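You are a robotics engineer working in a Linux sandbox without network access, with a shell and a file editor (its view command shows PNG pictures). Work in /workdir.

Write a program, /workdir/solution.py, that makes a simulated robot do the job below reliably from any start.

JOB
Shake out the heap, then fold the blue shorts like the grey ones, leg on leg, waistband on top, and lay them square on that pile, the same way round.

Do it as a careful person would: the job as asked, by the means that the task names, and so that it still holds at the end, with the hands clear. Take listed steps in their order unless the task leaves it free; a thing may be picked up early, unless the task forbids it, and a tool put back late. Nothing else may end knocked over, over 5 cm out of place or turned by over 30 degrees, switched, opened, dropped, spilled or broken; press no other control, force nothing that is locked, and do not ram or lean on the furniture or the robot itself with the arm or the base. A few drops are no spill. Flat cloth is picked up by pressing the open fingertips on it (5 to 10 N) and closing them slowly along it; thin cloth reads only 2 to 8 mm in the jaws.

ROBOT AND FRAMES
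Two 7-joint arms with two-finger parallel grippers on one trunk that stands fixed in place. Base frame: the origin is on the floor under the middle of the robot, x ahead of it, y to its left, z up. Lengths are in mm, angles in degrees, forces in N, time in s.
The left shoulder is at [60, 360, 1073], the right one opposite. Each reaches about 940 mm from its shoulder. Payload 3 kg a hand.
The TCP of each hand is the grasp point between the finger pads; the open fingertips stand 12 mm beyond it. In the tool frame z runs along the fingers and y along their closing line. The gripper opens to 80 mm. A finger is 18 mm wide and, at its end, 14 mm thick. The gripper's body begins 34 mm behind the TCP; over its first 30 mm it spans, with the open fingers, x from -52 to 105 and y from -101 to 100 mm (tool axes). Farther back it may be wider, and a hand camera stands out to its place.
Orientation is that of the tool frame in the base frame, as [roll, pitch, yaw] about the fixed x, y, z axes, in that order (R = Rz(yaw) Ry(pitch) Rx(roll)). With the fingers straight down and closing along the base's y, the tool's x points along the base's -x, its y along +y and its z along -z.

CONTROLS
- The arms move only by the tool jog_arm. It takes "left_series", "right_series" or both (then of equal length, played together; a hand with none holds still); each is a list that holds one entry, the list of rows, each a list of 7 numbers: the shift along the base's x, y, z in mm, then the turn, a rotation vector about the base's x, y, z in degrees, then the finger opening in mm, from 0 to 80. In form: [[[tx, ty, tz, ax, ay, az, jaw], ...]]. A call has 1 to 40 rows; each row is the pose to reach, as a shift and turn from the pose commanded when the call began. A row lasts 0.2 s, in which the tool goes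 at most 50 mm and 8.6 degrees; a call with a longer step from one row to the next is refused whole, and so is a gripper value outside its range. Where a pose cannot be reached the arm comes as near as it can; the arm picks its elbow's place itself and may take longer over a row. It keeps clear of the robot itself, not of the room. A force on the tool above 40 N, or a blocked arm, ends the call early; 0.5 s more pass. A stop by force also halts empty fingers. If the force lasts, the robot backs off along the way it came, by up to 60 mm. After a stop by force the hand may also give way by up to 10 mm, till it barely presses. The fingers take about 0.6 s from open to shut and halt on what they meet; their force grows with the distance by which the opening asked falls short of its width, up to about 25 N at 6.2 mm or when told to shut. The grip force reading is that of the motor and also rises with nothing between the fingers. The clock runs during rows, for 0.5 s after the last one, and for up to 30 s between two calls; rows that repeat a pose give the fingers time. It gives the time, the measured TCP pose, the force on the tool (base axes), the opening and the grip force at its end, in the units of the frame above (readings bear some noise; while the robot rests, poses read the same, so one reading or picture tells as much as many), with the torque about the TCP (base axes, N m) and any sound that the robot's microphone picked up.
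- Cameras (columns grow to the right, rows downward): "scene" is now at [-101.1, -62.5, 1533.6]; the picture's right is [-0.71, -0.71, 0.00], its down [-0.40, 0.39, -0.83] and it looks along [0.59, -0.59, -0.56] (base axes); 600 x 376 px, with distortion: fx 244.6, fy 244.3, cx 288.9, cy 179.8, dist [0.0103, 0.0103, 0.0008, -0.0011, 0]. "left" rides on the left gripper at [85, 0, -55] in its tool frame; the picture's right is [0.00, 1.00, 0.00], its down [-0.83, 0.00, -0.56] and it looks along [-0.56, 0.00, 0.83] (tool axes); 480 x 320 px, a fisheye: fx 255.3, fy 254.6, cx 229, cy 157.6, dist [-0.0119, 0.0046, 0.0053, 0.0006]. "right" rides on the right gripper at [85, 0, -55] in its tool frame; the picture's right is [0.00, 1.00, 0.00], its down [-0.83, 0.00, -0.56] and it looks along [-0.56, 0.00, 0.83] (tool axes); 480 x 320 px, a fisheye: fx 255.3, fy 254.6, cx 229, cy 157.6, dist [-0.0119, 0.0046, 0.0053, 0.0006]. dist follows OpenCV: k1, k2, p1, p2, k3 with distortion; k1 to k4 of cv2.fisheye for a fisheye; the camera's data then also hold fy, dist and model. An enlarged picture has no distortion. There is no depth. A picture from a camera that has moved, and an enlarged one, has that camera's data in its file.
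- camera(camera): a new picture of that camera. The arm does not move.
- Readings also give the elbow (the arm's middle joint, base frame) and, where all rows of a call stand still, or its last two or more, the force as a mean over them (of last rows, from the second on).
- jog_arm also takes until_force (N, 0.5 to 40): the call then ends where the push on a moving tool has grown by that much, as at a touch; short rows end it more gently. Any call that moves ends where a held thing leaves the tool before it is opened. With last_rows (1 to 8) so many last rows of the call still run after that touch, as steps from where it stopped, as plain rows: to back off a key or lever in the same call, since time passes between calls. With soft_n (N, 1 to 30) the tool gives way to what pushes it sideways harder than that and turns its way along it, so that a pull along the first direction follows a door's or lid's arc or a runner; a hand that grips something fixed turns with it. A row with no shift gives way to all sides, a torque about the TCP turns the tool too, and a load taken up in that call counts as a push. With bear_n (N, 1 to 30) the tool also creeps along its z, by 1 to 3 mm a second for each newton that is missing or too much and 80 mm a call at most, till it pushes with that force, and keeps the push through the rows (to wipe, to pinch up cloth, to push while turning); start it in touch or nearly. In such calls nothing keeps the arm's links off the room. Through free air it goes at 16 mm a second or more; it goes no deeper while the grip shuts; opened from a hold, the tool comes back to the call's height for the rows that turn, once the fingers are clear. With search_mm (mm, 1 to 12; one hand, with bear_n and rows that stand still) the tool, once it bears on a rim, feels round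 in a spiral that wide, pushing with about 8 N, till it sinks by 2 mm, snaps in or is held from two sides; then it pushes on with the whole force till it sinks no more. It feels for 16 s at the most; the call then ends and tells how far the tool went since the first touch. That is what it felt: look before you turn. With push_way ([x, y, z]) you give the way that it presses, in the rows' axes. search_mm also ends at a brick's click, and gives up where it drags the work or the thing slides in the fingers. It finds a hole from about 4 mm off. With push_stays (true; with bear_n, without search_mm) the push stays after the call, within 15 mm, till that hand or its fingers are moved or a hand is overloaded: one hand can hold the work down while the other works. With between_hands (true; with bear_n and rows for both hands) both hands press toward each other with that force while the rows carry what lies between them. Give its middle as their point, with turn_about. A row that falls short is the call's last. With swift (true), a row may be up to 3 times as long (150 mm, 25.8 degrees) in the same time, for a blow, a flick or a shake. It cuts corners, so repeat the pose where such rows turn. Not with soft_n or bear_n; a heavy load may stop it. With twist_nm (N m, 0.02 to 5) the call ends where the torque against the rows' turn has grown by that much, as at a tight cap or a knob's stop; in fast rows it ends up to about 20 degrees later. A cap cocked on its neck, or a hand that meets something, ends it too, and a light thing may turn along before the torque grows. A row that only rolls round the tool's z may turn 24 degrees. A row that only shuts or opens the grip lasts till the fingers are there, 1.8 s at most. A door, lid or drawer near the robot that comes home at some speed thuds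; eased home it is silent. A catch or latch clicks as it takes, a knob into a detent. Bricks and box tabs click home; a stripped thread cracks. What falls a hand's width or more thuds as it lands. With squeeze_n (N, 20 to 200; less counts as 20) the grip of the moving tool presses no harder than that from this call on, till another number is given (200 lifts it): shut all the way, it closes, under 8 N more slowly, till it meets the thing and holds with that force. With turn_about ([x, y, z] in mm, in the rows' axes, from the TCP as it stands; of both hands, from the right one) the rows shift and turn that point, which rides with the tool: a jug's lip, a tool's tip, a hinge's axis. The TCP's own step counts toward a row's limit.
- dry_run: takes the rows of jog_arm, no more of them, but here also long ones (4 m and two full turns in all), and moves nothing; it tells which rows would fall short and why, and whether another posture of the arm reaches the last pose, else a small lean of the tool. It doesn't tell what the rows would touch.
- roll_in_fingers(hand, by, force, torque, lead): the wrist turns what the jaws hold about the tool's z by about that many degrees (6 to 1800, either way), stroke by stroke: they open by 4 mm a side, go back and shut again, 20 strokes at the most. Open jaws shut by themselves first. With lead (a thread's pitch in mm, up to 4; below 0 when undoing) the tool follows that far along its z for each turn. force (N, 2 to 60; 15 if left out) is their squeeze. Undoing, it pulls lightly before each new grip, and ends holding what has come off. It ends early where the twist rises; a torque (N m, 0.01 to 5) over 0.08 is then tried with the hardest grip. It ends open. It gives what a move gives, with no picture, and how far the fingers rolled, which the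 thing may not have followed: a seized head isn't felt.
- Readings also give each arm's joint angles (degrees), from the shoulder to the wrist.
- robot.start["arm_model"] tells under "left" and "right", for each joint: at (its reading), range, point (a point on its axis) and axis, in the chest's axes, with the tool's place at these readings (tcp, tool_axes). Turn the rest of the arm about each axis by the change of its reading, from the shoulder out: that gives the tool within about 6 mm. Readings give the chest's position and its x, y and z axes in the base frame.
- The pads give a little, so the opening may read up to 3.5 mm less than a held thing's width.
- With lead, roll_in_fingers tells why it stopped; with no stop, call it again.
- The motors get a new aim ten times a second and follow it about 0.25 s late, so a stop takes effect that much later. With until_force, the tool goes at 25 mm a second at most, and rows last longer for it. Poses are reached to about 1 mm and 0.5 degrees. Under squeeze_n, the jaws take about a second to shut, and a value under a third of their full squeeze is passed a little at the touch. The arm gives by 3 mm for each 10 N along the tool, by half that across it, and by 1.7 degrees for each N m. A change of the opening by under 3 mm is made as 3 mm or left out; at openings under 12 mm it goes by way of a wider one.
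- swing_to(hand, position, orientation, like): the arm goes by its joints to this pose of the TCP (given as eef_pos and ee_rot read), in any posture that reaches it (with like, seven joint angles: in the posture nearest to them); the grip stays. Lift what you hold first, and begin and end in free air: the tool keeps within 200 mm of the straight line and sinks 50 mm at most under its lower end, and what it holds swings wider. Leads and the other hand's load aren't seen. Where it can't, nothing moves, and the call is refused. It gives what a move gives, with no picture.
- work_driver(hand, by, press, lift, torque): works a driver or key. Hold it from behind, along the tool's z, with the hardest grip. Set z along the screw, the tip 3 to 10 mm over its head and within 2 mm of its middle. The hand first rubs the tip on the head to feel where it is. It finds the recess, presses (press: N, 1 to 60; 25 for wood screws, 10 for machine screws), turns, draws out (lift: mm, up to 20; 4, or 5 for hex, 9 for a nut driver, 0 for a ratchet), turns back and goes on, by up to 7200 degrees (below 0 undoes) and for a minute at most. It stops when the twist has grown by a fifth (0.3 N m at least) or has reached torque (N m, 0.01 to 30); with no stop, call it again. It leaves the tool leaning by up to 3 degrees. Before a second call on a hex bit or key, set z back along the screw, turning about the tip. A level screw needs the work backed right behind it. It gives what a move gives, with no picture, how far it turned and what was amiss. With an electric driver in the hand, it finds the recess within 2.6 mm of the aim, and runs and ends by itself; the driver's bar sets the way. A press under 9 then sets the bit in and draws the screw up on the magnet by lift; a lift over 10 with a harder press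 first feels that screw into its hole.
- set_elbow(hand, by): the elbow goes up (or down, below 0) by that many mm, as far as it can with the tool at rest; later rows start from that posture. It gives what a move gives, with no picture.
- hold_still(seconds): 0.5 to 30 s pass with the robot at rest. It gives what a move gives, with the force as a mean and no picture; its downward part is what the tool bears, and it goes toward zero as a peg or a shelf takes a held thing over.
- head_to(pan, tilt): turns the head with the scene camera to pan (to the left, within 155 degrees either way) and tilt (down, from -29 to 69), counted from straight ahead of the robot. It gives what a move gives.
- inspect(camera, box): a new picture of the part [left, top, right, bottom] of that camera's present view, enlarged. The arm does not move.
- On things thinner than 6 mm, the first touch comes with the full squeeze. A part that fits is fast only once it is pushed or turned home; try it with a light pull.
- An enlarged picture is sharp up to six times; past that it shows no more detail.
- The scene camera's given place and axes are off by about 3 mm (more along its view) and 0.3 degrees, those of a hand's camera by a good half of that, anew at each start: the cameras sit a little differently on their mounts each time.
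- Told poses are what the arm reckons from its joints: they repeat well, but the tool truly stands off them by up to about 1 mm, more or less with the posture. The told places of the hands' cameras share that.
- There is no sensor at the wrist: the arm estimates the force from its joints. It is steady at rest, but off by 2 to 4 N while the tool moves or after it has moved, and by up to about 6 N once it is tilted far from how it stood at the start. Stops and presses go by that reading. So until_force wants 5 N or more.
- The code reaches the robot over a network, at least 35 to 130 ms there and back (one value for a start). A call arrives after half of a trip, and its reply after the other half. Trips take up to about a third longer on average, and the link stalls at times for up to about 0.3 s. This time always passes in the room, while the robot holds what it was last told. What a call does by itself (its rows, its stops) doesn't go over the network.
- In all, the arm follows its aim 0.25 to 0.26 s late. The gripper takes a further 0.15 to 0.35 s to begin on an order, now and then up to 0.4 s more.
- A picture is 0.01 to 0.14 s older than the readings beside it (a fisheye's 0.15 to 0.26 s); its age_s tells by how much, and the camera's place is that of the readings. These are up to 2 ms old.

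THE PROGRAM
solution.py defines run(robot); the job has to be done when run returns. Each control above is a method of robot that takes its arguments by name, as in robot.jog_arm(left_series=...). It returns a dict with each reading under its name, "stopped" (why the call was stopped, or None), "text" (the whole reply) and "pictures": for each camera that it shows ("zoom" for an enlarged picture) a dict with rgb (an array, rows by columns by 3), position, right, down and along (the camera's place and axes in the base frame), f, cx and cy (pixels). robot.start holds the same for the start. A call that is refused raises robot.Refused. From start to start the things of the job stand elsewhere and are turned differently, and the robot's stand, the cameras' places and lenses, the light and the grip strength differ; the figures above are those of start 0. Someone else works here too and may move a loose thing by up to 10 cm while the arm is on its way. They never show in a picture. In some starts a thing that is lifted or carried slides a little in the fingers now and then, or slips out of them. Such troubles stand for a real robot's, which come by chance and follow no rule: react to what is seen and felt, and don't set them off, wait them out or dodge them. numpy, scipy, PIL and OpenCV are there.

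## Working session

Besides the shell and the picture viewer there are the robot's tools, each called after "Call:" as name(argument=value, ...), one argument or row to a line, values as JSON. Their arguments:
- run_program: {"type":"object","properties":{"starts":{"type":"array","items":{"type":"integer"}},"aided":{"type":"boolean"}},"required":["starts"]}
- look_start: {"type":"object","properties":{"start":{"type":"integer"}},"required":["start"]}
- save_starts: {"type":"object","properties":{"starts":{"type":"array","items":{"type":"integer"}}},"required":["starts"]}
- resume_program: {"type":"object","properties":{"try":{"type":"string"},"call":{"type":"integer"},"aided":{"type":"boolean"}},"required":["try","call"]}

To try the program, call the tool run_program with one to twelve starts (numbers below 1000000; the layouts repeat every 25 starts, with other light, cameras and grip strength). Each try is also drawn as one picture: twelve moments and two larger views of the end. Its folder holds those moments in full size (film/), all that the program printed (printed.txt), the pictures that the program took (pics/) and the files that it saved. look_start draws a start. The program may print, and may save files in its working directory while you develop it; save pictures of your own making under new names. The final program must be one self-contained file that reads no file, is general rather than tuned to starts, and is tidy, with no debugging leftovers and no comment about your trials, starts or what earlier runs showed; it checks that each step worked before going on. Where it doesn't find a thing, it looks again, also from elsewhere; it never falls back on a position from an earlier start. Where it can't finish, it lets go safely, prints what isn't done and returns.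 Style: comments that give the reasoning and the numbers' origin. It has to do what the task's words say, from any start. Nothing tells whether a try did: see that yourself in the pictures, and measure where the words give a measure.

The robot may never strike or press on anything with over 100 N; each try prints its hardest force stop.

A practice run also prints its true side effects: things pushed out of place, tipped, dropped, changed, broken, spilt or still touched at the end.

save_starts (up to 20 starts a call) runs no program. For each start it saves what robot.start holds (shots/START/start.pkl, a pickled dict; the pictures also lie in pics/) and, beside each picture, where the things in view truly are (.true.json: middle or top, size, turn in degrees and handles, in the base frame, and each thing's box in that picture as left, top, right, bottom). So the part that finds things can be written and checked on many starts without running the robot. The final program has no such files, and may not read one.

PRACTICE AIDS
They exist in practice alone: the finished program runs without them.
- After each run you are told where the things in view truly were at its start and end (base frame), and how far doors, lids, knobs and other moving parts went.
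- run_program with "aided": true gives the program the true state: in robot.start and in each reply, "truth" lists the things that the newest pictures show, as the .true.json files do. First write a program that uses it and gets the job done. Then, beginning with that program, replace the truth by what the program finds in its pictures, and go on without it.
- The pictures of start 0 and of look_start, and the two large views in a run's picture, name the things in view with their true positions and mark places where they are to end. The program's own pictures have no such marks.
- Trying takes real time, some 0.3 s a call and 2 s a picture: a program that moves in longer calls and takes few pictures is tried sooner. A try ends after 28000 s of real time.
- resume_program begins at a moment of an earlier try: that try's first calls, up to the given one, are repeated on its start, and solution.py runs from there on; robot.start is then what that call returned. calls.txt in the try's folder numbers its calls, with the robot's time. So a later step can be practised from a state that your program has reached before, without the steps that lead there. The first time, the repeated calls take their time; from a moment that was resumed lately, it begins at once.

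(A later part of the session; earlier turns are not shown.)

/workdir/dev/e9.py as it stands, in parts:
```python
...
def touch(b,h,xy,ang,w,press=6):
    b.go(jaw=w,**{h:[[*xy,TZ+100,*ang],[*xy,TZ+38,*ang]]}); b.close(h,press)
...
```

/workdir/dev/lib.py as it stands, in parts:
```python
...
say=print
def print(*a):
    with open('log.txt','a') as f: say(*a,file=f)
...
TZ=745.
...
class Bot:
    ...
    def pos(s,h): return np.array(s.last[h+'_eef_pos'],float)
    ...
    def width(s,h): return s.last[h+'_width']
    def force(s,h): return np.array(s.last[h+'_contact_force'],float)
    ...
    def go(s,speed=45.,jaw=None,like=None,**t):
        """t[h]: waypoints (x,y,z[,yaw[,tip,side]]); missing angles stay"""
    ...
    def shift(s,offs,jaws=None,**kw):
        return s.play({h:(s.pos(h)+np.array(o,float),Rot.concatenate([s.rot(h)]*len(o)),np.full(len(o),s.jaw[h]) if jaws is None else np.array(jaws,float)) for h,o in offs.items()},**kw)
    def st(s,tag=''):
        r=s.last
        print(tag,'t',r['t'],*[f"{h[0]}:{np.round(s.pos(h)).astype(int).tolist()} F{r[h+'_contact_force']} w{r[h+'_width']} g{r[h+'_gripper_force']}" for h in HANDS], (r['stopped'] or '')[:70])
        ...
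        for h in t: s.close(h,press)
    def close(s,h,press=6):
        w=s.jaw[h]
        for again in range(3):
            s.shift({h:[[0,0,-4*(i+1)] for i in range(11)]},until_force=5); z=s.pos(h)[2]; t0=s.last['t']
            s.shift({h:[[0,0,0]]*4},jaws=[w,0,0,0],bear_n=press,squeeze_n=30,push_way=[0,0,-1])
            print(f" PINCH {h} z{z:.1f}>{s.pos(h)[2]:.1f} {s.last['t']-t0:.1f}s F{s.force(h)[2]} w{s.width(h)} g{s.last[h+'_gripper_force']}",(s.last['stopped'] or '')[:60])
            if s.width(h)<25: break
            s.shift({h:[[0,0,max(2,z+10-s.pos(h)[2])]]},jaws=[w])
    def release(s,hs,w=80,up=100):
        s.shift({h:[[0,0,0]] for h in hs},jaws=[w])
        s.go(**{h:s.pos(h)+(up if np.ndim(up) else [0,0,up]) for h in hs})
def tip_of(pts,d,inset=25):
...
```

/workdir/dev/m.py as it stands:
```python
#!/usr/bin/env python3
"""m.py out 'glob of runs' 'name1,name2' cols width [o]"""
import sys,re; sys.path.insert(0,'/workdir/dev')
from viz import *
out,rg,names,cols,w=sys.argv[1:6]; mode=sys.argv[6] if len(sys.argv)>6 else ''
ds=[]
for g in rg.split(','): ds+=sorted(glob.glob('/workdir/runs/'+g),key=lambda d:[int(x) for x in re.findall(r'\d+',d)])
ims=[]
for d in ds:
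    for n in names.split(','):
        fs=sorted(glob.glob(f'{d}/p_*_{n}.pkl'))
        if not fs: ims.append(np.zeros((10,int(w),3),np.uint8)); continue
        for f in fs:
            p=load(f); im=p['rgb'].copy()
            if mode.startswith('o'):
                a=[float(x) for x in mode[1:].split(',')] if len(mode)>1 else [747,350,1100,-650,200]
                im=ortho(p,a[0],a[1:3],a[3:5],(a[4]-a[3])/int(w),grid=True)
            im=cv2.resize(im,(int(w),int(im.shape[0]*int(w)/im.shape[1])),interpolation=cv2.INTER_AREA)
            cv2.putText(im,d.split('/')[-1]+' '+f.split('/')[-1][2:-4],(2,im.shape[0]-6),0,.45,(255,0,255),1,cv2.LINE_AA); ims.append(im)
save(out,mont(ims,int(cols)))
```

```bash
cd /workdir; python3 - <<'E'
s=open('dev/lib.py').read()
old=s[s.index("    def close(s,h,press=6):"):s.index("    def release(")]
new='''    def close(s,h,press=6):
        w=s.jaw[h]
        for again in range(3):
            s.shift({h:[[0,0,-4*(i+1)] for i in range(11)]},until_force=5); z=s.pos(h)[2]; t0=s.last['t']; f0=s.force(h)[2]
            if z<TZ+13.2: s.shift({h:[[0,0,.6+.3*max(f0,0)]]*4},jaws=[w,0,0,0],squeeze_n=30)
            else: s.shift({h:[[0,0,0]]*4},jaws=[w,0,0,0],bear_n=press,squeeze_n=30,push_way=[0,0,-1])
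            print(f" PINCH {h} z{z:.1f}>{s.pos(h)[2]:.1f} {s.last['t']-t0:.1f}s F{f0}>{s.force(h)[2]} w{s.width(h)} g{s.last[h+'_gripper_force']}",(s.last['stopped'] or '')[:60])
            if not s.last['stopped']: break
            if s.width(h)<25: s.shift({h:[[0,0,1]]*2},jaws=[0,0],squeeze_n=30); break
            s.shift({h:[[0,0,max(2,z+10-s.pos(h)[2])]]},jaws=[w])
'''
open('dev/lib.py','w').write(s.replace(old,new))
E
cat dev/lib.py dev/chain.py dev/e9.py > solution.py
cat >> solution.py <<'E'
def run(robot):
    b=Bot(robot)
    b.go(left=[480,260,1000,-90],right=[560,-500,1000,0])
    touch(b,L,[700,-70],[-135,0,0],80); b.st('q')
    b.go(left=[*b.pos(L)[:2],TZ+22,-90,0,15])
    touch(b,R,[700,-215],[135,0,0],80); b.st('r')
    b.go(right=[*b.pos(R)[:2],TZ+22,90,0,25]); b.st('s')
    b.release([L],80,60)
    touch(b,L,[700,-70],[-135,0,0],80); b.st('q')
    b.release([L],80,60)
    touch(b,L,[700,-70],[-90,4,15],70,10); b.st('q')
    say(open('log.txt').read())
E
```

```text
(no output)
```

Call:
run_program(
  starts=[0],
)

```text
start 0: the program ran to its end; ended at 43 s after 19 calls; force stops 0; side effects: wash shorts is still touched; picture: runs/015_start0/film.png
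truly, at the start (base frame, mm): blue shorts middle [632.0, -355.0, 778.0], its own corners (two of the hem, then the upper outer ends) [[583.0, -344.0, 746.0], [589.0, -461.0, 746.0], [697.0, -476.0, 748.0], [724.0, -326.0, 748.0]], the middle of its top edge [652.0, -431.0, 746.0], 18% lying open; folded grey shorts middle [623.0, -720.0, 769.0], turned -83.0 degrees
truly, at the end (base frame, mm): blue shorts middle [631.0, -352.0, 775.0], its own corners (two of the hem, then the upper outer ends) [[583.0, -344.0, 746.0], [589.0, -462.0, 746.0], [698.0, -475.0, 749.0], [724.0, -326.0, 748.0]], the middle of its top edge [652.0, -430.0, 746.0], 18% lying open; pillar board middle [730.0, -88.0, 414.0], turned -90.0 degrees; blade board middle [730.0, -362.0, 415.0], turned -90.0 degrees
 PINCH left z757.1>758.2 2.2s F2.8>1.5 w0.0 g20.0 
q t 11.0 l:[700, -70, 758] F[0.0, 1.6, 1.5] w0.0 g20.0 r:[560, -500, 1000] F[0.3, 3.4, -1.3] w80.0 g0.1 
 PINCH right z766.3>763.0 2.0s F3.8>1.6 w0.0 g17.1 
r t 21.7 l:[699, -70, 767] F[0.4, 0.1, 1.4] w0.0 g19.4 r:[700, -215, 763] F[-0.8, 2.9, 1.6] w0.0 g17.1 
s t 24.1 l:[699, -70, 767] F[0.6, -0.2, 1.4] w0.0 g20.8 r:[700, -215, 766] F[-0.3, 2.5, 0.7] w0.0 g17.1 
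 PINCH left z757.1>758.1 2.0s F0.3>0.1 w0.0 g19.1 
q t 33.4 l:[700, -71, 758] F[0.5, 0.7, 0.1] w0.0 g19.1 r:[700, -215, 766] F[0.9, 1.3, 0.8] w0.0 g17.5 
 PINCH left z762.4>759.7 2.1s F1.8>9.4 w0.0 g19.6 
q t 42.8 l:[700, -70, 760] F[-1.9, 4.0, 9.4] w0.0 g19.6 r:[700, -215, 767] F[0.2, 2.6, 2.3] w0.0 g17.5
```

```bash
cd /workdir; cat dev/lib.py dev/chain.py dev/e9.py > solution.py; python3 dev/mock.py 0 1 2
```

```text
  MOCK unreachable right [ 570.   50. 1490.] [ 39.  26.   0.  27.  -0.  96. -51.] 3
total 225.20000000000002 113
  MOCK unreachable right [ 570.   50. 1490.] [ 39.  26.   0.  27.  -0.  96. -51.] 3
total 233.4000000000001 115
  MOCK unreachable right [ 570.   50. 1490.] [ 39.  26.   0.  27.  -0.  96. -51.] 3
total 231.00000000000003 115
```

Call:
run_program(
  starts=[0,1,2,3,4,5,6,7,8,9,10,11],
  aided=true,
)

```text
start 0: the program crashed; ended at 230 s after 101 calls; force stops 0; side effects: wash shorts is still touched; picture: runs/016_start0/film.png
truly, at the start (base frame, mm): blue shorts middle [632.0, -355.0, 778.0], its own corners (two of the hem, then the upper outer ends) [[583.0, -344.0, 746.0], [589.0, -461.0, 746.0], [697.0, -476.0, 748.0], [724.0, -326.0, 748.0]], the middle of its top edge [652.0, -431.0, 746.0], 18% lying open; folded grey shorts middle [623.0, -720.0, 769.0], turned -83.0 degrees
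truly, at the end (base frame, mm): blue shorts middle [579.0, -813.0, 773.0], its own corners (two of the hem, then the upper outer ends) [[715.0, -1059.0, 822.0], [515.0, -501.0, 757.0], [671.0, -606.0, 752.0], [769.0, -963.0, 779.0]], the middle of its top edge [725.0, -785.0, 779.0], 53% lying open; serviette middle [844.0, -1013.0, 766.0], its own corners [[812.0, -991.0, 746.0], [821.0, -1097.0, 746.0], [934.0, -1013.0, 757.0], [834.0, -916.0, 746.0]], 22% lying open; folded grey shorts middle [658.0, -836.0, 753.0], turned -68.0 degrees; folded grey shorts middle [661.0, -828.0, 769.0], turned -65.0 degrees
Traceback (most recent call last):
  File "solution.py", line 321, in run
    transfer(b,pts,u0,tr)
    ~~~~~~~~^^^^^^^^^^^^^
  File "solution.py", line 311, in transfer
    b.go(speed=20,right=W[9:]+[[*on_pile(b,*g),777+30]],left=[[540,-230,1050,-90,0,25]]*9); b.st('on pile')
    ~~~~^^^^^^^^^^^^^^^^^^^^^^^^^^^^^^^^^^^^^^^^^^^^^^^^^^^^^^^^^^^^^^^^^^^^^^^^^^^^^^^^^^
  File "solution.py", line 104, in go
    return s.play(out,**kw)
           ~~~~~~^^^^^^^^^^
  File "solution.py", line 77, in play
    s.last=s.r.jog_arm(**a)
           ~~~~~~~~~~~^^^^^
Refused: row 1 steps farther than a row can; nothing moved

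start 1: the program ran to its end; ended at 259 s after 115 calls; force stops 0; side effects: none; picture: runs/016_start1/film.png
truly, at the start (base frame, mm): blue shorts middle [632.0, -355.0, 778.0], its own corners (two of the hem, then the upper outer ends) [[583.0, -344.0, 746.0], [589.0, -461.0, 746.0], [697.0, -476.0, 748.0], [724.0, -326.0, 748.0]], the middle of its top edge [652.0, -431.0, 746.0], 18% lying open
truly, at the end (base frame, mm): blue shorts middle [615.0, -770.0, 774.0], its own corners (two of the hem, then the upper outer ends) [[608.0, -1046.0, 759.0], [658.0, -506.0, 746.0], [788.0, -603.0, 777.0], [725.0, -971.0, 755.0]], the middle of its top edge [764.0, -797.0, 764.0], 50% lying open

start 2: the program crashed; ended at 143 s after 61 calls; force stops 1, the hardest at 40 N; side effects: wash shorts on the floor; picture: runs/016_start2/film.png
truly, at the start (base frame, mm): blue shorts middle [632.0, -355.0, 778.0], its own corners (two of the hem, then the upper outer ends) [[583.0, -344.0, 746.0], [589.0, -461.0, 746.0], [697.0, -476.0, 748.0], [724.0, -326.0, 748.0]], the middle of its top edge [652.0, -431.0, 746.0], 18% lying open; folded grey shorts middle [629.0, -800.0, 769.0], turned -81.0 degrees
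truly, at the end (base frame, mm): blue shorts middle [291.0, -447.0, 18.0], its own corners (two of the hem, then the upper outer ends) [[372.0, -511.0, 2.0], [428.0, -300.0, 1.0], [304.0, -611.0, 5.0], [29.0, -561.0, 4.0]], the middle of its top edge [158.0, -570.0, 18.0], 36% lying open; folded grey shorts middle [629.0, -800.0, 769.0], turned -81.0 degrees; folded grey shorts middle [624.0, -807.0, 753.0], turned -84.0 degrees
Traceback (most recent call last):
  File "solution.py", line 318, in run
    M,S=leg_fold(b); grip_band(b,M,S,grip)
        ~~~~~~~~^^^
  File "solution.py", line 247, in leg_fold
    pts=b.cloth(b.table_view('part')); C,D=band(pts); ym=(C[1]+D[1])/2
                                           ~~~~^^^^^
  File "solution.py", line 241, in band
    x=np.percentile(pts[:,0],99); far=pts[(pts[:,0]>x-50)&(pts[:,0]<x-15)]
IndexError: index -1 is out of bounds for axis 0 with size 0

start 3: the program ran to its end; ended at 241 s after 113 calls; force stops 0; side effects: none; picture: runs/016_start3/film.png
truly, at the start (base frame, mm): blue shorts middle [632.0, -355.0, 778.0], its own corners (two of the hem, then the upper outer ends) [[583.0, -344.0, 746.0], [589.0, -461.0, 746.0], [697.0, -476.0, 748.0], [724.0, -326.0, 748.0]], the middle of its top edge [652.0, -431.0, 746.0], 18% lying open; folded grey shorts middle [632.0, -714.0, 769.0], turned -91.0 degrees; folded grey shorts middle [626.0, -720.0, 753.0], turned -93.0 degrees
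truly, at the end (base frame, mm): blue shorts middle [610.0, -752.0, 780.0], its own corners (two of the hem, then the upper outer ends) [[631.0, -848.0, 783.0], [595.0, -548.0, 746.0], [733.0, -685.0, 803.0], [752.0, -905.0, 762.0]], the middle of its top edge [752.0, -721.0, 779.0], 43% lying open

start 4: the program ran to its end; ended at 247 s after 114 calls; force stops 0; side effects: none; picture: runs/016_start4/film.png
truly, at the start (base frame, mm): blue shorts middle [632.0, -355.0, 778.0], its own corners (two of the hem, then the upper outer ends) [[583.0, -344.0, 746.0], [589.0, -461.0, 746.0], [697.0, -476.0, 748.0], [724.0, -326.0, 748.0]], the middle of its top edge [652.0, -431.0, 746.0], 18% lying open; folded grey shorts middle [655.0, -696.0, 769.0], turned -91.0 degrees; folded grey shorts middle [649.0, -702.0, 753.0], turned -94.0 degrees
truly, at the end (base frame, mm): blue shorts middle [640.0, -669.0, 776.0], its own corners (two of the hem, then the upper outer ends) [[690.0, -888.0, 746.0], [606.0, -374.0, 746.0], [799.0, -519.0, 752.0], [779.0, -864.0, 752.0]], the middle of its top edge [794.0, -683.0, 780.0], 51% lying open

start 5: the program crashed; ended at 161 s after 61 calls; force stops 0; side effects: wash shorts on the floor; picture: runs/016_start5/film.png
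truly, at the start (base frame, mm): blue shorts middle [632.0, -355.0, 778.0], its own corners (two of the hem, then the upper outer ends) [[583.0, -344.0, 746.0], [589.0, -461.0, 746.0], [697.0, -476.0, 748.0], [724.0, -326.0, 748.0]], the middle of its top edge [652.0, -431.0, 746.0], 18% lying open
truly, at the end (base frame, mm): blue shorts middle [718.0, 222.0, 26.0], its own corners (two of the hem, then the upper outer ends) [[714.0, 476.0, 14.0], [726.0, 256.0, 1.0], [819.0, 78.0, 8.0], [811.0, 219.0, 1.0]], the middle of its top edge [739.0, 179.0, 16.0], 31% lying open; folded grey shorts middle [630.0, -800.0, 769.0], turned -100.0 degrees; folded grey shorts middle [623.0, -805.0, 753.0], turned -103.0 degrees
Traceback (most recent call last):
  File "solution.py", line 318, in run
    M,S=leg_fold(b); grip_band(b,M,S,grip)
        ~~~~~~~~^^^
  File "solution.py", line 247, in leg_fold
    pts=b.cloth(b.table_view('part')); C,D=band(pts); ym=(C[1]+D[1])/2
                                           ~~~~^^^^^
  File "solution.py", line 241, in band
    x=np.percentile(pts[:,0],99); far=pts[(pts[:,0]>x-50)&(pts[:,0]<x-15)]
IndexError: index -1 is out of bounds for axis 0 with size 0

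start 6: the program ran to its end; ended at 254 s after 113 calls; force stops 1, the hardest at 40 N; side effects: none; picture: runs/016_start6/film.png
truly, at the start (base frame, mm): blue shorts middle [632.0, -355.0, 778.0], its own corners (two of the hem, then the upper outer ends) [[583.0, -344.0, 746.0], [589.0, -461.0, 746.0], [697.0, -476.0, 748.0], [724.0, -326.0, 748.0]], the middle of its top edge [652.0, -431.0, 746.0], 18% lying open
truly, at the end (base frame, mm): blue shorts middle [553.0, -854.0, 767.0], its own corners (two of the hem, then the upper outer ends) [[711.0, -1089.0, 747.0], [502.0, -595.0, 746.0], [623.0, -644.0, 749.0], [746.0, -981.0, 786.0]], the middle of its top edge [692.0, -812.0, 778.0], 54% lying open

start 7: the program crashed; ended at 254 s after 103 calls; force stops 0; side effects: wash shorts is still touched; picture: runs/016_start7/film.png
truly, at the start (base frame, mm): blue shorts middle [632.0, -355.0, 778.0], its own corners (two of the hem, then the upper outer ends) [[583.0, -344.0, 746.0], [589.0, -461.0, 746.0], [697.0, -476.0, 748.0], [724.0, -326.0, 748.0]], the middle of its top edge [652.0, -431.0, 746.0], 18% lying open; folded grey shorts middle [691.0, -703.0, 769.0], turned -76.0 degrees; folded grey shorts middle [687.0, -710.0, 753.0], turned -79.0 degrees
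truly, at the end (base frame, mm): blue shorts middle [658.0, -643.0, 774.0], its own corners (two of the hem, then the upper outer ends) [[769.0, -965.0, 837.0], [535.0, -464.0, 747.0], [619.0, -389.0, 749.0], [887.0, -633.0, 755.0]], the middle of its top edge [758.0, -511.0, 770.0], 55% lying open; serviette middle [844.0, -1013.0, 766.0], its own corners [[812.0, -991.0, 746.0], [821.0, -1097.0, 746.0], [934.0, -1013.0, 757.0], [834.0, -916.0, 746.0]], 22% lying open; folded grey shorts middle [687.0, -711.0, 753.0], turned -79.0 degrees; folded grey shorts middle [691.0, -704.0, 769.0], turned -76.0 degrees
Traceback (most recent call last):
  File "solution.py", line 321, in run
    transfer(b,pts,u0,tr)
    ~~~~~~~~^^^^^^^^^^^^^
  File "solution.py", line 311, in transfer
    b.go(speed=20,right=W[9:]+[[*on_pile(b,*g),777+30]],left=[[540,-230,1050,-90,0,25]]*9); b.st('on pile')
    ~~~~^^^^^^^^^^^^^^^^^^^^^^^^^^^^^^^^^^^^^^^^^^^^^^^^^^^^^^^^^^^^^^^^^^^^^^^^^^^^^^^^^^
  File "solution.py", line 104, in go
    return s.play(out,**kw)
           ~~~~~~^^^^^^^^^^
  File "solution.py", line 77, in play
    s.last=s.r.jog_arm(**a)
           ~~~~~~~~~~~^^^^^
Refused: row 1 steps farther than a row can; nothing moved

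start 8: the program ran to its end; ended at 254 s after 115 calls; force stops 0; side effects: none; picture: runs/016_start8/film.png
truly, at the start (base frame, mm): blue shorts middle [632.0, -355.0, 778.0], its own corners (two of the hem, then the upper outer ends) [[583.0, -344.0, 746.0], [589.0, -461.0, 746.0], [697.0, -476.0, 748.0], [724.0, -326.0, 748.0]], the middle of its top edge [652.0, -431.0, 746.0], 18% lying open; folded grey shorts middle [612.0, -717.0, 769.0], turned -77.0 degrees
truly, at the end (base frame, mm): blue shorts middle [586.0, -821.0, 771.0], its own corners (two of the hem, then the upper outer ends) [[644.0, -990.0, 746.0], [524.0, -548.0, 747.0], [664.0, -603.0, 780.0], [778.0, -941.0, 747.0]], the middle of its top edge [735.0, -780.0, 772.0], 52% lying open

start 9: the program ran to its end; ended at 243 s after 113 calls; force stops 0; side effects: none; picture: runs/016_start9/film.png
truly, at the start (base frame, mm): blue shorts middle [632.0, -355.0, 778.0], its own corners (two of the hem, then the upper outer ends) [[583.0, -344.0, 746.0], [589.0, -461.0, 746.0], [697.0, -476.0, 748.0], [724.0, -326.0, 748.0]], the middle of its top edge [652.0, -431.0, 746.0], 18% lying open
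truly, at the end (base frame, mm): blue shorts middle [545.0, -850.0, 769.0], its own corners (two of the hem, then the upper outer ends) [[612.0, -1014.0, 779.0], [512.0, -548.0, 764.0], [653.0, -665.0, 757.0], [669.0, -988.0, 778.0]], the middle of its top edge [688.0, -845.0, 779.0], 51% lying open

start 10: the program crashed; ended at 138 s after 61 calls; force stops 0; side effects: wash shorts on the floor; picture: runs/016_start10/film.png
truly, at the start (base frame, mm): blue shorts middle [632.0, -355.0, 778.0], its own corners (two of the hem, then the upper outer ends) [[583.0, -344.0, 746.0], [589.0, -461.0, 746.0], [697.0, -476.0, 748.0], [724.0, -326.0, 748.0]], the middle of its top edge [652.0, -431.0, 746.0], 18% lying open
truly, at the end (base frame, mm): blue shorts middle [309.0, -377.0, 20.0], its own corners (two of the hem, then the upper outer ends) [[369.0, -369.0, 1.0], [404.0, -216.0, 2.0], [333.0, -498.0, 1.0], [61.0, -550.0, 17.0]], the middle of its top edge [219.0, -525.0, 9.0], 31% lying open; folded grey shorts middle [637.0, -826.0, 769.0], turned -90.0 degrees; folded grey shorts middle [631.0, -832.0, 753.0], turned -93.0 degrees
Traceback (most recent call last):
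  File "solution.py", line 318, in run
    M,S=leg_fold(b); grip_band(b,M,S,grip)
        ~~~~~~~~^^^
  File "solution.py", line 247, in leg_fold
    pts=b.cloth(b.table_view('part')); C,D=band(pts); ym=(C[1]+D[1])/2
                                           ~~~~^^^^^
  File "solution.py", line 241, in band
    x=np.percentile(pts[:,0],99); far=pts[(pts[:,0]>x-50)&(pts[:,0]<x-15)]
IndexError: index -1 is out of bounds for axis 0 with size 0

start 11: the program ran to its end; ended at 249 s after 115 calls; force stops 0; side effects: none; picture: runs/016_start11/film.png
truly, at the start (base frame, mm): blue shorts middle [632.0, -355.0, 778.0], its own corners (two of the hem, then the upper outer ends) [[583.0, -344.0, 746.0], [589.0, -461.0, 746.0], [697.0, -476.0, 748.0], [724.0, -326.0, 748.0]], the middle of its top edge [652.0, -431.0, 746.0], 18% lying open
truly, at the end (base frame, mm): blue shorts middle [580.0, -823.0, 772.0], its own corners (two of the hem, then the upper outer ends) [[574.0, -907.0, 747.0], [650.0, -500.0, 755.0], [748.0, -670.0, 780.0], [680.0, -1029.0, 755.0]], the middle of its top edge [724.0, -859.0, 756.0], 49% lying open
```

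```bash
cd /workdir; python3 dev/m.py v1.png '016_start[0-5]' waist,part,fold,strip,pack,final 6 300;  python3 dev/m.py v2.png '016_start[6-9],016_start1[01]' waist,part,fold,strip,pack,final 6 300
```

```text
(no output)
```

View /workdir/v1.png

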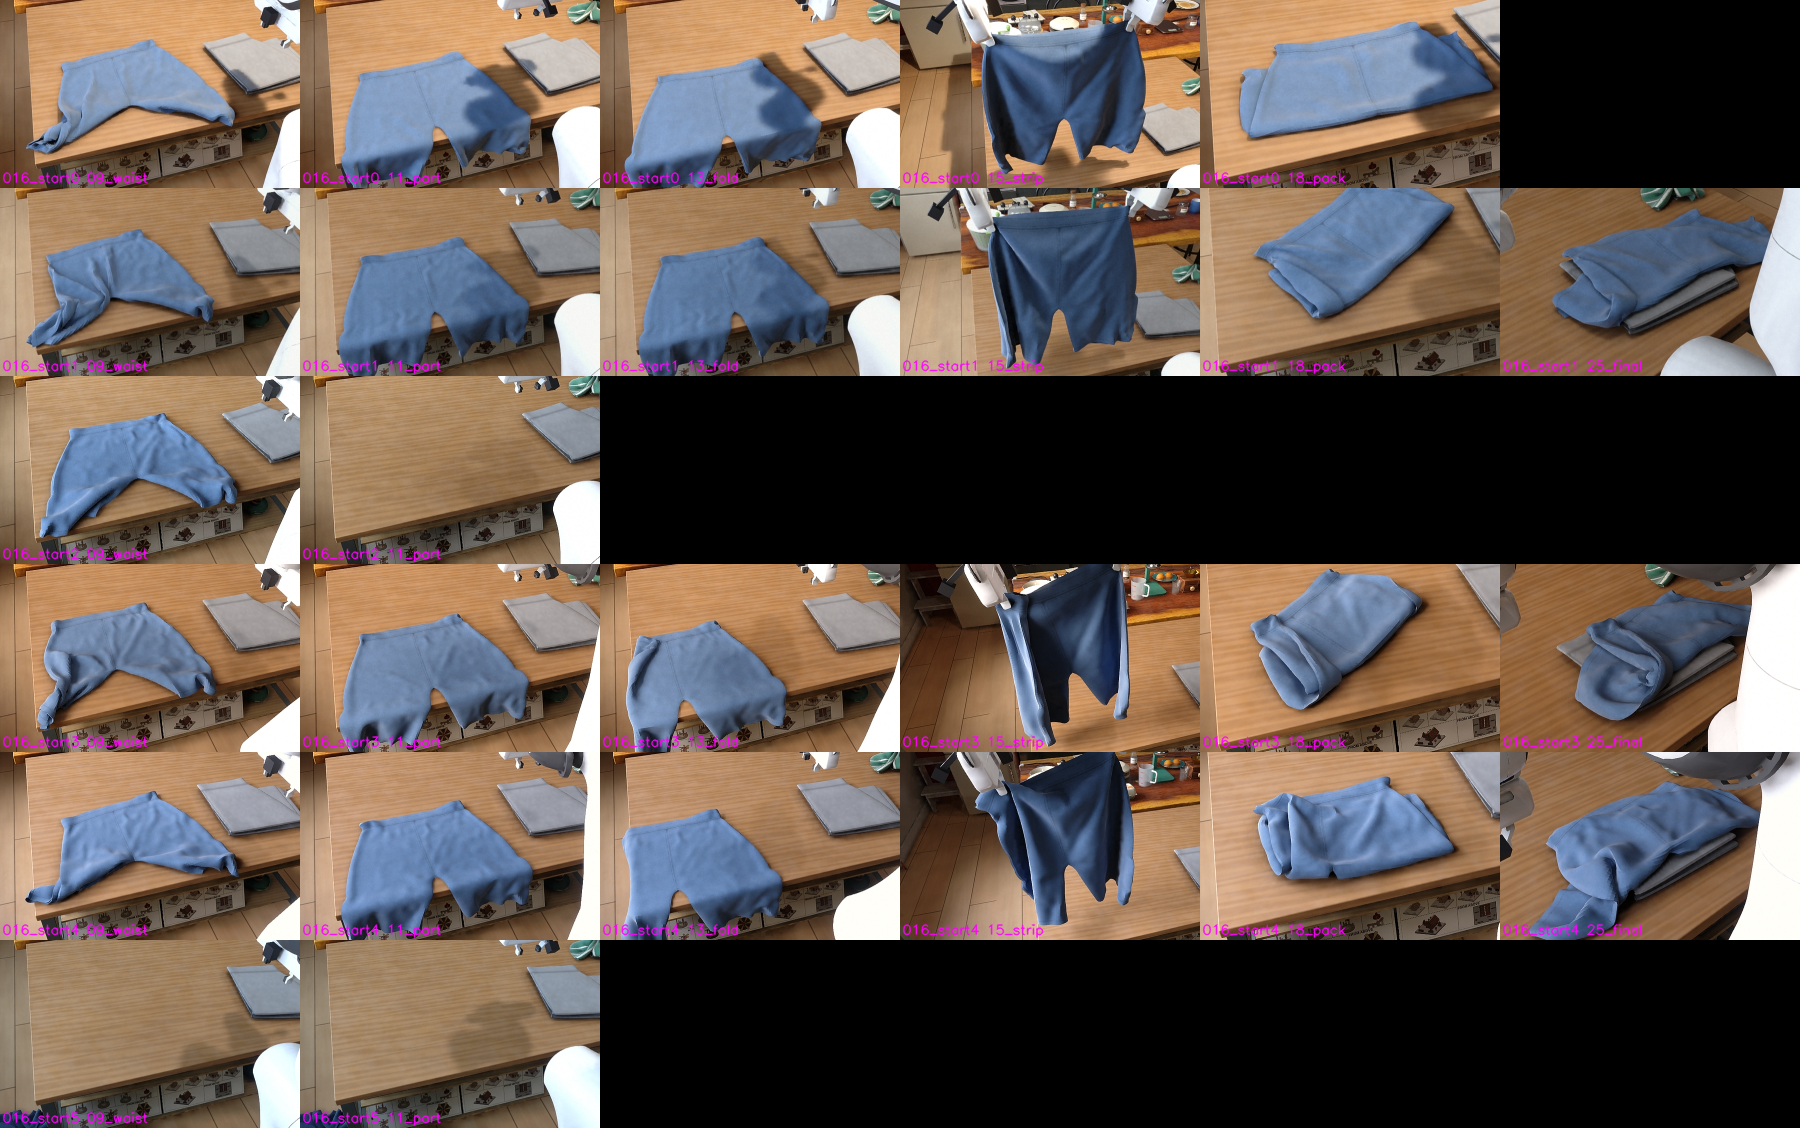

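View /workdir/v2.png

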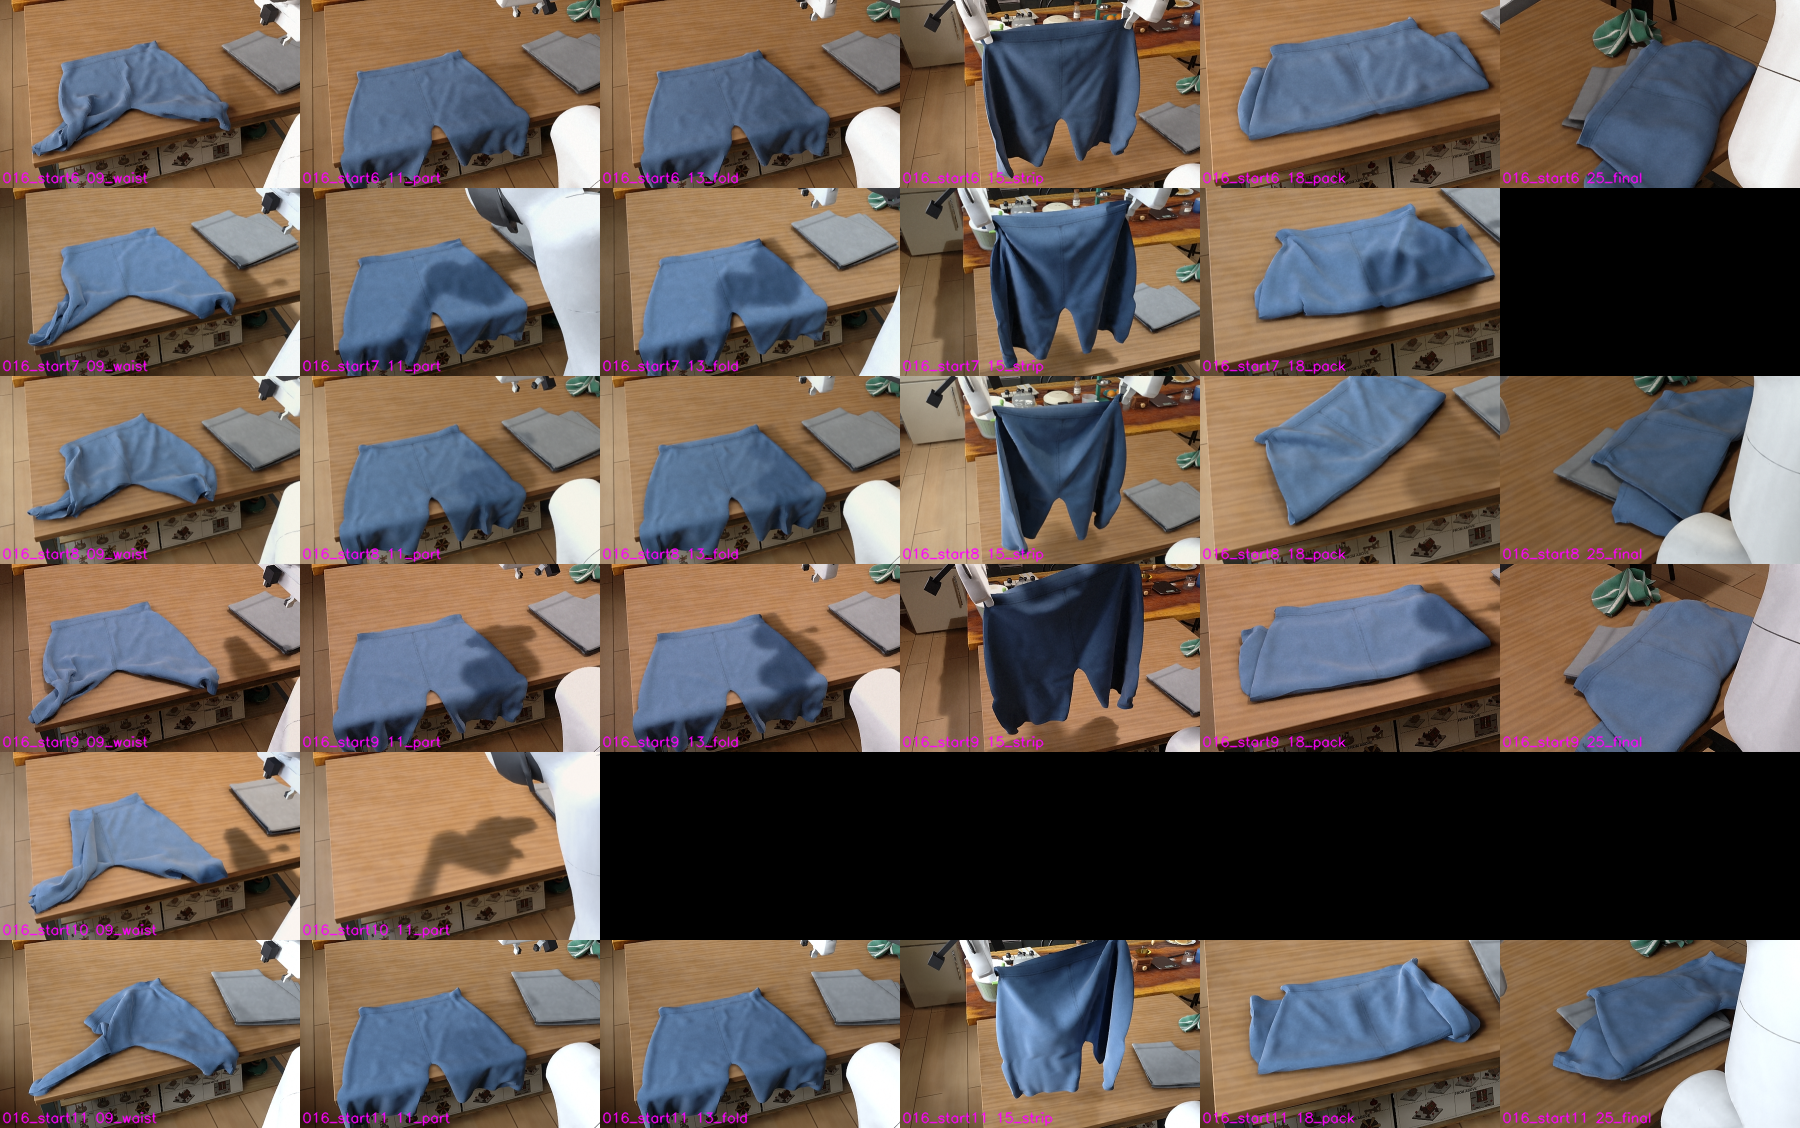

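```bash
cd /workdir; for i in 0 3 4 7; do echo == $i; grep -v '  T ' runs/016_start$i/log.txt | cut -c1-200 | sed -n '/dragged/,$p'; done
```

```text
== 0
dragged t 139.0 l:[715, -18, 768] F[-1.4, 1.2, 1.2] w2.9 g25.6 r:[716, -362, 767] F[-2.5, 2.0, 1.9] w4.3 g24.8 
  band [724.   0.] [ 750.   -379.59] 68.0
  !! short right [704. -13. 777.] [703.6 -14.4 784.1] 0 [163.7, -98.8, -90.6, 73.6, -98.2, 87.0, 58.1] t: 149.5 left_eef_pos: [440.5, 54.8, 776.9] left_ee_rot: [179.8, -0.2, -180.0] left_contact_force
  !! short right [704. -14. 740.] [703.1 -16.9 770. ] 0 [163.4, -99.6, -91.6, 73.6, -98.7, 85.8, 58.4] t: 151.1 left_eef_pos: [440.4, 55.0, 777.2] left_ee_rot: [179.8, -0.2, -180.0] left_contact_force
 PINCH right z770.0>766.5 2.5s F2.1>4.9 w1.6 g22.3 
 PINCH left z760.2>759.5 2.0s F1.4>8.5 w2.5 g24.8 
  !! short left [440. 194. 777.] [440.8  82.4 774.4] 1 [43.1, 23.7, -5.7, 140.8, 6.9, 16.3, 31.6] t: 158.7 left_eef_pos: [440.8, 82.4, 774.4] left_ee_rot: [179.4, -0.2, -179.7] left_contact_force: [2.
  !! short right [703. 123. 777.] [701.6 -12.  776. ] 9 [163.9, -97.8, -93.0, 73.6, -96.7, 84.9, 58.1] t: 158.7 left_eef_pos: [440.8, 82.4, 774.4] left_ee_rot: [179.4, -0.2, -179.7] left_contact_force
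shifted t 158.7 l:[441, 82, 774] F[2.6, 0.7, 0.2] w2.5 g25.7 r:[702, -12, 776] F[-1.7, 1.0, 0.5] w1.6 g21.7 
  !! short left [ 440. -299.  775.] [440.6  91.3 781.1] 1 [42.6, 22.1, -6.1, 142.0, 6.6, 16.7, 31.0] t: 159.5 left_eef_pos: [440.6, 91.3, 781.1] left_ee_rot: [179.3, -0.2, -179.6] left_contact_force: 
  !! short right [ 703. -228.  775.] [701.2 -12.  777.3] 0 [163.9, -97.7, -92.9, 73.8, -96.7, 85.0, 58.2] t: 159.5 left_eef_pos: [440.6, 91.3, 781.1] left_ee_rot: [179.3, -0.2, -179.6] left_contact_fo
folded t 159.5 l:[441, 91, 781] F[2.0, -1.6, -0.5] w2.5 g24.9 r:[701, -12, 777] F[-2.7, 1.6, 1.9] w1.6 g22.1 
  M,S [706.  16.] [ 710. -360.]
 PINCH right z762.6>761.4 3.5s F1.0>10.3 w4.2 g24.5 
 PINCH left z762.4>760.9 3.4s F-0.3>10.0 w5.4 g24.7 
  w 337.9161138507603
lifted t 185.6 l:[519, -2, 1265] F[0.2, 0.6, -1.6] w5.0 g25.0 r:[520, -341, 1268] F[-0.5, 2.0, -1.0] w3.9 g25.0 
taut t 187.2 l:[518, 5, 1264] F[1.8, -1.5, -0.2] w5.0 g25.0 r:[520, -348, 1268] F[0.1, 4.7, -0.1] w3.9 g25.3 stopped in row 5 (right hand): the force on the tool changed by as muc
  w 347.6
shaken t 190.2 l:[521, -2, 1271] F[0.8, 0.6, -0.3] w5.0 g25.0 r:[520, -351, 1270] F[-0.8, 2.0, 0.8] w3.9 g24.5 
landed t 197.6 l:[364, -70, 996] F[0.1, 2.0, -0.9] w4.8 g25.6 r:[365, -417, 995] F[-0.3, 1.2, 2.1] w3.8 g25.4 
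crossed t 202.3 l:[701, -71, 773] F[-0.1, -1.2, 0.6] w5.0 g25.1 r:[700, -418, 774] F[-1.4, 1.5, 1.3] w3.9 g24.8 
  grip [ 588. -503.] 0 uv [  -5. -385.] lead -87.33374045908067 433.65993112222407 size 270.0 554.0
 PINCH right z761.3>760.9 2.4s F2.4>9.9 w7.6 g14.9 
  path [[588.0, -503.0, 0.0], [576.0, -575.0, -2.0], [567.0, -648.0, -3.0], [564.0, -720.0, -3.0], [567.0, -792.0, -3.0], [577.0, -864.0, -2.0], [595.0, -936.0, 0.0], [623.0, -1006.0, 3.0], [660.0, -1
== 3
dragged t 136.2 l:[714, -22, 768] F[-2.8, 0.6, 1.4] w4.1 g21.2 r:[715, -358, 767] F[-0.1, 0.8, -0.4] w4.9 g20.6 
  band [738.  -4.] [ 758. -382.] 78.0
 PINCH right z760.8>760.4 3.2s F1.4>5.9 w4.6 g20.9 
 PINCH left z759.8>759.8 1.9s F1.8>6.1 w9.3 g19.6 
shifted t 157.2 l:[440, 208, 775] F[-0.4, 0.0, 0.8] w6.4 g13.5 r:[719, 125, 776] F[0.3, -1.4, -0.2] w4.3 g21.0 
  !! short left [ 441. -313.  775.] [441.2  83.7 933.6] 0 [20.3, -0.7, 15.6, 142.2, 0.5, 38.3, 35.5] t: 159.6 left_eef_pos: [441.2, 83.7, 933.6] left_ee_rot: [-179.8, 0.0, 179.9] left_contact_force: [
  !! short right [ 718. -230.  775.] [717.6  23.6 890.5] 0 [48.4, 54.4, -28.6, 67.5, 26.0, 63.9, 18.6] t: 159.6 left_eef_pos: [441.2, 83.7, 933.6] left_ee_rot: [-179.8, 0.0, 179.9] left_contact_force:
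folded t 159.6 l:[441, 84, 934] F[-1.1, 0.9, -1.8] w6.4 g13.2 r:[718, 24, 890] F[-0.2, 1.3, -1.4] w4.1 g20.7 
  M,S [744.  74.] [ 756. -222.]
 PINCH right z762.7>761.5 1.9s F2.1>9.1 w5.5 g20.6 
 PINCH left z762.8>763.2 3.1s F2.6>10.4 w9.0 g17.2 
  w 257.6020186256311
  !! short left [ 520.   54. 1270.] [ 518.8   56.3 1264. ] 0 [32.8, -6.6, -3.5, 100.3, 12.9, 78.8, -62.0] t: 184.7 left_eef_pos: [518.8, 56.3, 1264.0] left_ee_rot: [179.9, 15.1, 90.4] left_contact_for
lifted t 184.7 l:[519, 56, 1264] F[-1.5, 0.8, 0.3] w7.2 g13.7 r:[521, -203, 1269] F[0.7, 1.4, -1.1] w4.9 g20.8 
taut t 186.0 l:[519, 61, 1264] F[-1.2, -2.1, -0.7] w7.2 g13.6 r:[520, -208, 1268] F[-0.3, 1.9, -1.7] w4.9 g21.4 stopped in row 4 (left hand): the force on the tool changed by as much
  w 263.4
shaken t 189.2 l:[520, 54, 1270] F[-1.9, -1.7, 0.2] w7.2 g13.2 r:[521, -202, 1330] F[0.7, 1.1, -0.2] w4.9 g20.7 
landed t 197.2 l:[385, -217, 994] F[0.1, 1.3, -0.5] w7.0 g13.2 r:[537, -433, 995] F[-0.1, 0.3, -0.4] w4.9 g20.8 
crossed t 201.6 l:[660, -24, 774] F[-2.7, 0.2, 1.9] w7.2 g14.1 r:[811, -241, 773] F[-1.1, -1.4, 0.3] w4.9 g21.3 
  grip [ 670.97392519 -380.46703815] 83.88420120766769 uv [-100.73635953 -241.54651757] lead -106.17572890000154 312.8443389039831 size 272.023080736471 446.8202666775142
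 PINCH right z764.7>764.6 3.7s F2.0>5.6 w9.6 g21.5 
  path [[671.0, -380.0, 84.0], [685.0, -448.0, 82.0], [694.0, -519.0, 80.0], [696.0, -591.0, 77.0], [688.0, -664.0, 74.0], [670.0, -736.0, 69.0], [639.0, -805.0, 63.0], [594.0, -869.0, 56.0], [536.0, 
on pile t 229.3 l:[540, -230, 1050] F[1.4, 0.1, 1.0] w49.9 g0.0 r:[527, -954, 807] F[0.8, 1.3, -0.9] w8.1 g18.1 
== 4
dragged t 134.4 l:[715, -19, 768] F[-1.8, -1.1, 0.8] w2.7 g23.0 r:[714, -361, 768] F[-1.3, -1.3, 0.9] w4.2 g22.8 
  band [740. -10.] [ 766. -390.] 70.0
 PINCH right z760.9>761.5 3.4s F1.2>6.5 w8.3 g19.7 
 PINCH left z760.3>759.7 3.7s F0.5>6.2 w2.7 g23.1 
shifted t 157.4 l:[440, 207, 774] F[-1.5, -1.3, -1.0] w2.7 g23.1 r:[721, 127, 774] F[-0.6, -0.8, 0.5] w4.2 g23.0 
  !! short left [ 441. -312.  775.] [441.3 108.8 919.6] 0 [22.2, -0.9, 11.3, 145.0, 0.2, 36.1, 33.2] t: 160.5 left_eef_pos: [441.3, 108.8, 919.6] left_ee_rot: [179.8, -0.2, 179.9] left_contact_force: 
  !! short right [ 721. -232.  775.] [720.2  45.1 880.7] 0 [27.5, 55.2, 6.8, 61.6, -6.4, 63.4, 33.9] t: 160.5 left_eef_pos: [441.3, 108.8, 919.6] left_ee_rot: [179.8, -0.2, 179.9] left_contact_force: 
folded t 160.5 l:[441, 109, 920] F[-1.0, -0.4, -1.8] w2.7 g22.9 r:[720, 45, 881] F[0.2, 0.1, -0.1] w4.2 g22.8 
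  M,S [732.  96.] [ 756. -218.]
 PINCH right z757.2>758.2 2.2s F2.2>2.0 w2.6 g23.2 
 PINCH left z759.6>760.2 3.6s F1.1>5.8 w6.1 g15.2 
  w 274.1917759525256
lifted t 191.0 l:[520, 76, 1269] F[0.2, -0.9, -1.4] w6.0 g14.7 r:[520, -198, 1269] F[2.4, 0.3, 0.3] w2.6 g23.2 
taut t 192.6 l:[519, 82, 1269] F[-1.0, -4.8, -0.2] w6.0 g15.3 r:[520, -205, 1269] F[2.4, 1.8, 0.0] w2.6 g23.4 stopped in row 5 (left hand): the force on the tool changed by as much
  w 280.79999999999995
shaken t 195.8 l:[520, 76, 1271] F[-0.4, -3.1, -0.8] w6.0 g14.8 r:[520, -198, 1333] F[0.6, 2.3, -2.0] w2.6 g23.2 
landed t 203.6 l:[366, -70, 996] F[0.5, -0.5, -1.0] w5.8 g14.5 r:[365, -351, 996] F[1.7, -0.8, 0.2] w2.6 g22.6 
crossed t 208.0 l:[699, -70, 773] F[-1.6, -1.4, 0.6] w5.8 g14.9 r:[700, -351, 773] F[0.2, -0.8, 1.5] w2.6 g22.9 
  grip [ 557. -385.] 0 uv [ -30. -221.] lead -91.40862873533848 286.27411725037246 size 286.0 406.00000000000006
 PINCH right z763.5>761.5 3.4s F2.1>10.3 w8.0 g18.6 
  path [[557.0, -385.0, 0.0], [591.0, -447.0, 6.0], [621.0, -507.0, 11.0], [646.0, -567.0, 13.0], [664.0, -629.0, 14.0], [673.0, -692.0, 13.0], [670.0, -757.0, 10.0], [654.0, -823.0, 6.0], [622.0, -88
on pile t 235.6 l:[540, -230, 1050] F[-1.0, 0.2, -0.6] w49.8 g0.0 r:[621, -917, 807] F[-0.1, 0.5, -0.3] w3.9 g23.3 
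== 7
dragged t 144.7 l:[714, -18, 767] F[-1.0, -1.2, -0.2] w3.0 g26.3 r:[715, -362, 767] F[-1.7, 0.7, -0.1] w3.0 g25.4 
  band [746.  -2.] [ 752. -380.] 82.0
  !! short right [726. -15. 777.] [725.7 -14.9 822.8] 0 [47.5, 58.5, -29.6, 71.8, 30.1, 57.0, 13.6] t: 155.8 left_eef_pos: [441.5, 75.3, 845.6] left_ee_rot: [180.0, 0.1, -180.0] left_contact_force: [-
  !! short left [440.  69. 777.] [441.5  75.3 845.6] 0 [41.3, 12.4, -4.2, 142.2, 1.9, 25.4, 35.4] t: 155.8 left_eef_pos: [441.5, 75.3, 845.6] left_ee_rot: [180.0, 0.1, -180.0] left_contact_force: [-0.
 PINCH right z779.1>762.0 5.0s F-0.4>5.0 w0.0 g32.6 
 PINCH left z801.4>794.1 3.0s F0.4>0.2 w0.0 g32.8 
shifted t 171.8 l:[441, 216, 777] F[0.7, -1.5, -0.6] w0.0 g32.5 r:[726, 126, 775] F[-0.7, 0.6, -0.4] w0.0 g32.5 
  !! short left [ 441. -321.  775.] [440.8  81.7 941.4] 2 [34.1, -1.3, 2.0, 141.5, 0.0, 40.1, 36.1] t: 174.3 left_eef_pos: [440.8, 81.7, 941.4] left_ee_rot: [179.8, -0.2, 179.9] left_contact_force: [-
  !! short right [ 726. -232.  775.] [725.2  23.  892.3] 0 [47.6, 56.3, -29.2, 63.9, 26.4, 66.0, 18.6] t: 174.3 left_eef_pos: [440.8, 81.7, 941.4] left_ee_rot: [179.8, -0.2, 179.9] left_contact_force:
folded t 174.3 l:[441, 82, 941] F[-0.1, -1.3, -0.2] w0.0 g32.6 r:[725, 23, 892] F[0.1, 0.5, -0.5] w0.0 g32.8 
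  M,S [738.  -2.] [ 746. -380.]
 PINCH right z758.8>758.4 4.3s F0.5>5.9 w4.1 g25.8 
 PINCH left z759.8>760.3 4.5s F0.9>5.9 w4.4 g26.5 
  w 338.0019230714523
lifted t 208.1 l:[520, -22, 1269] F[0.5, -0.1, -1.4] w4.4 g26.6 r:[520, -360, 1269] F[0.4, 1.9, -2.2] w4.1 g24.7 
taut t 209.7 l:[519, -14, 1270] F[0.7, -4.0, -1.6] w4.4 g26.5 r:[520, -368, 1270] F[0.0, 4.0, -1.3] w4.1 g25.1 stopped in row 5 (left hand): the force on the tool changed by as much
  w 348.09999999999997
shaken t 212.9 l:[520, -22, 1270] F[-0.4, -2.3, -1.3] w4.4 g26.2 r:[520, -370, 1270] F[0.1, 1.1, -2.1] w4.1 g25.1 
landed t 220.2 l:[366, -70, 995] F[0.8, -2.2, -0.4] w4.4 g25.5 r:[365, -418, 995] F[0.0, 1.7, -1.9] w4.1 g24.7 
crossed t 224.8 l:[700, -70, 774] F[-1.0, -1.7, -0.1] w4.4 g26.0 r:[700, -418, 774] F[-1.3, 0.6, -1.9] w4.1 g25.2 
  grip [ 580. -503.] 0 uv [  -5. -355.] lead -87.1224751596428 405.69153210144884 size 302.0 530.0
 PINCH right z760.5>760.6 4.2s F1.7>11.1 w3.3 g26.5 
  path [[580.0, -503.0, 0.0], [593.0, -570.0, 1.0], [609.0, -637.0, 3.0], [627.0, -703.0, 4.0], [648.0, -769.0, 6.0], [672.0, -833.0, 8.0], [699.0, -897.0, 10.0], [730.0, -959.0, 12.0], [763.0, -1020.
```

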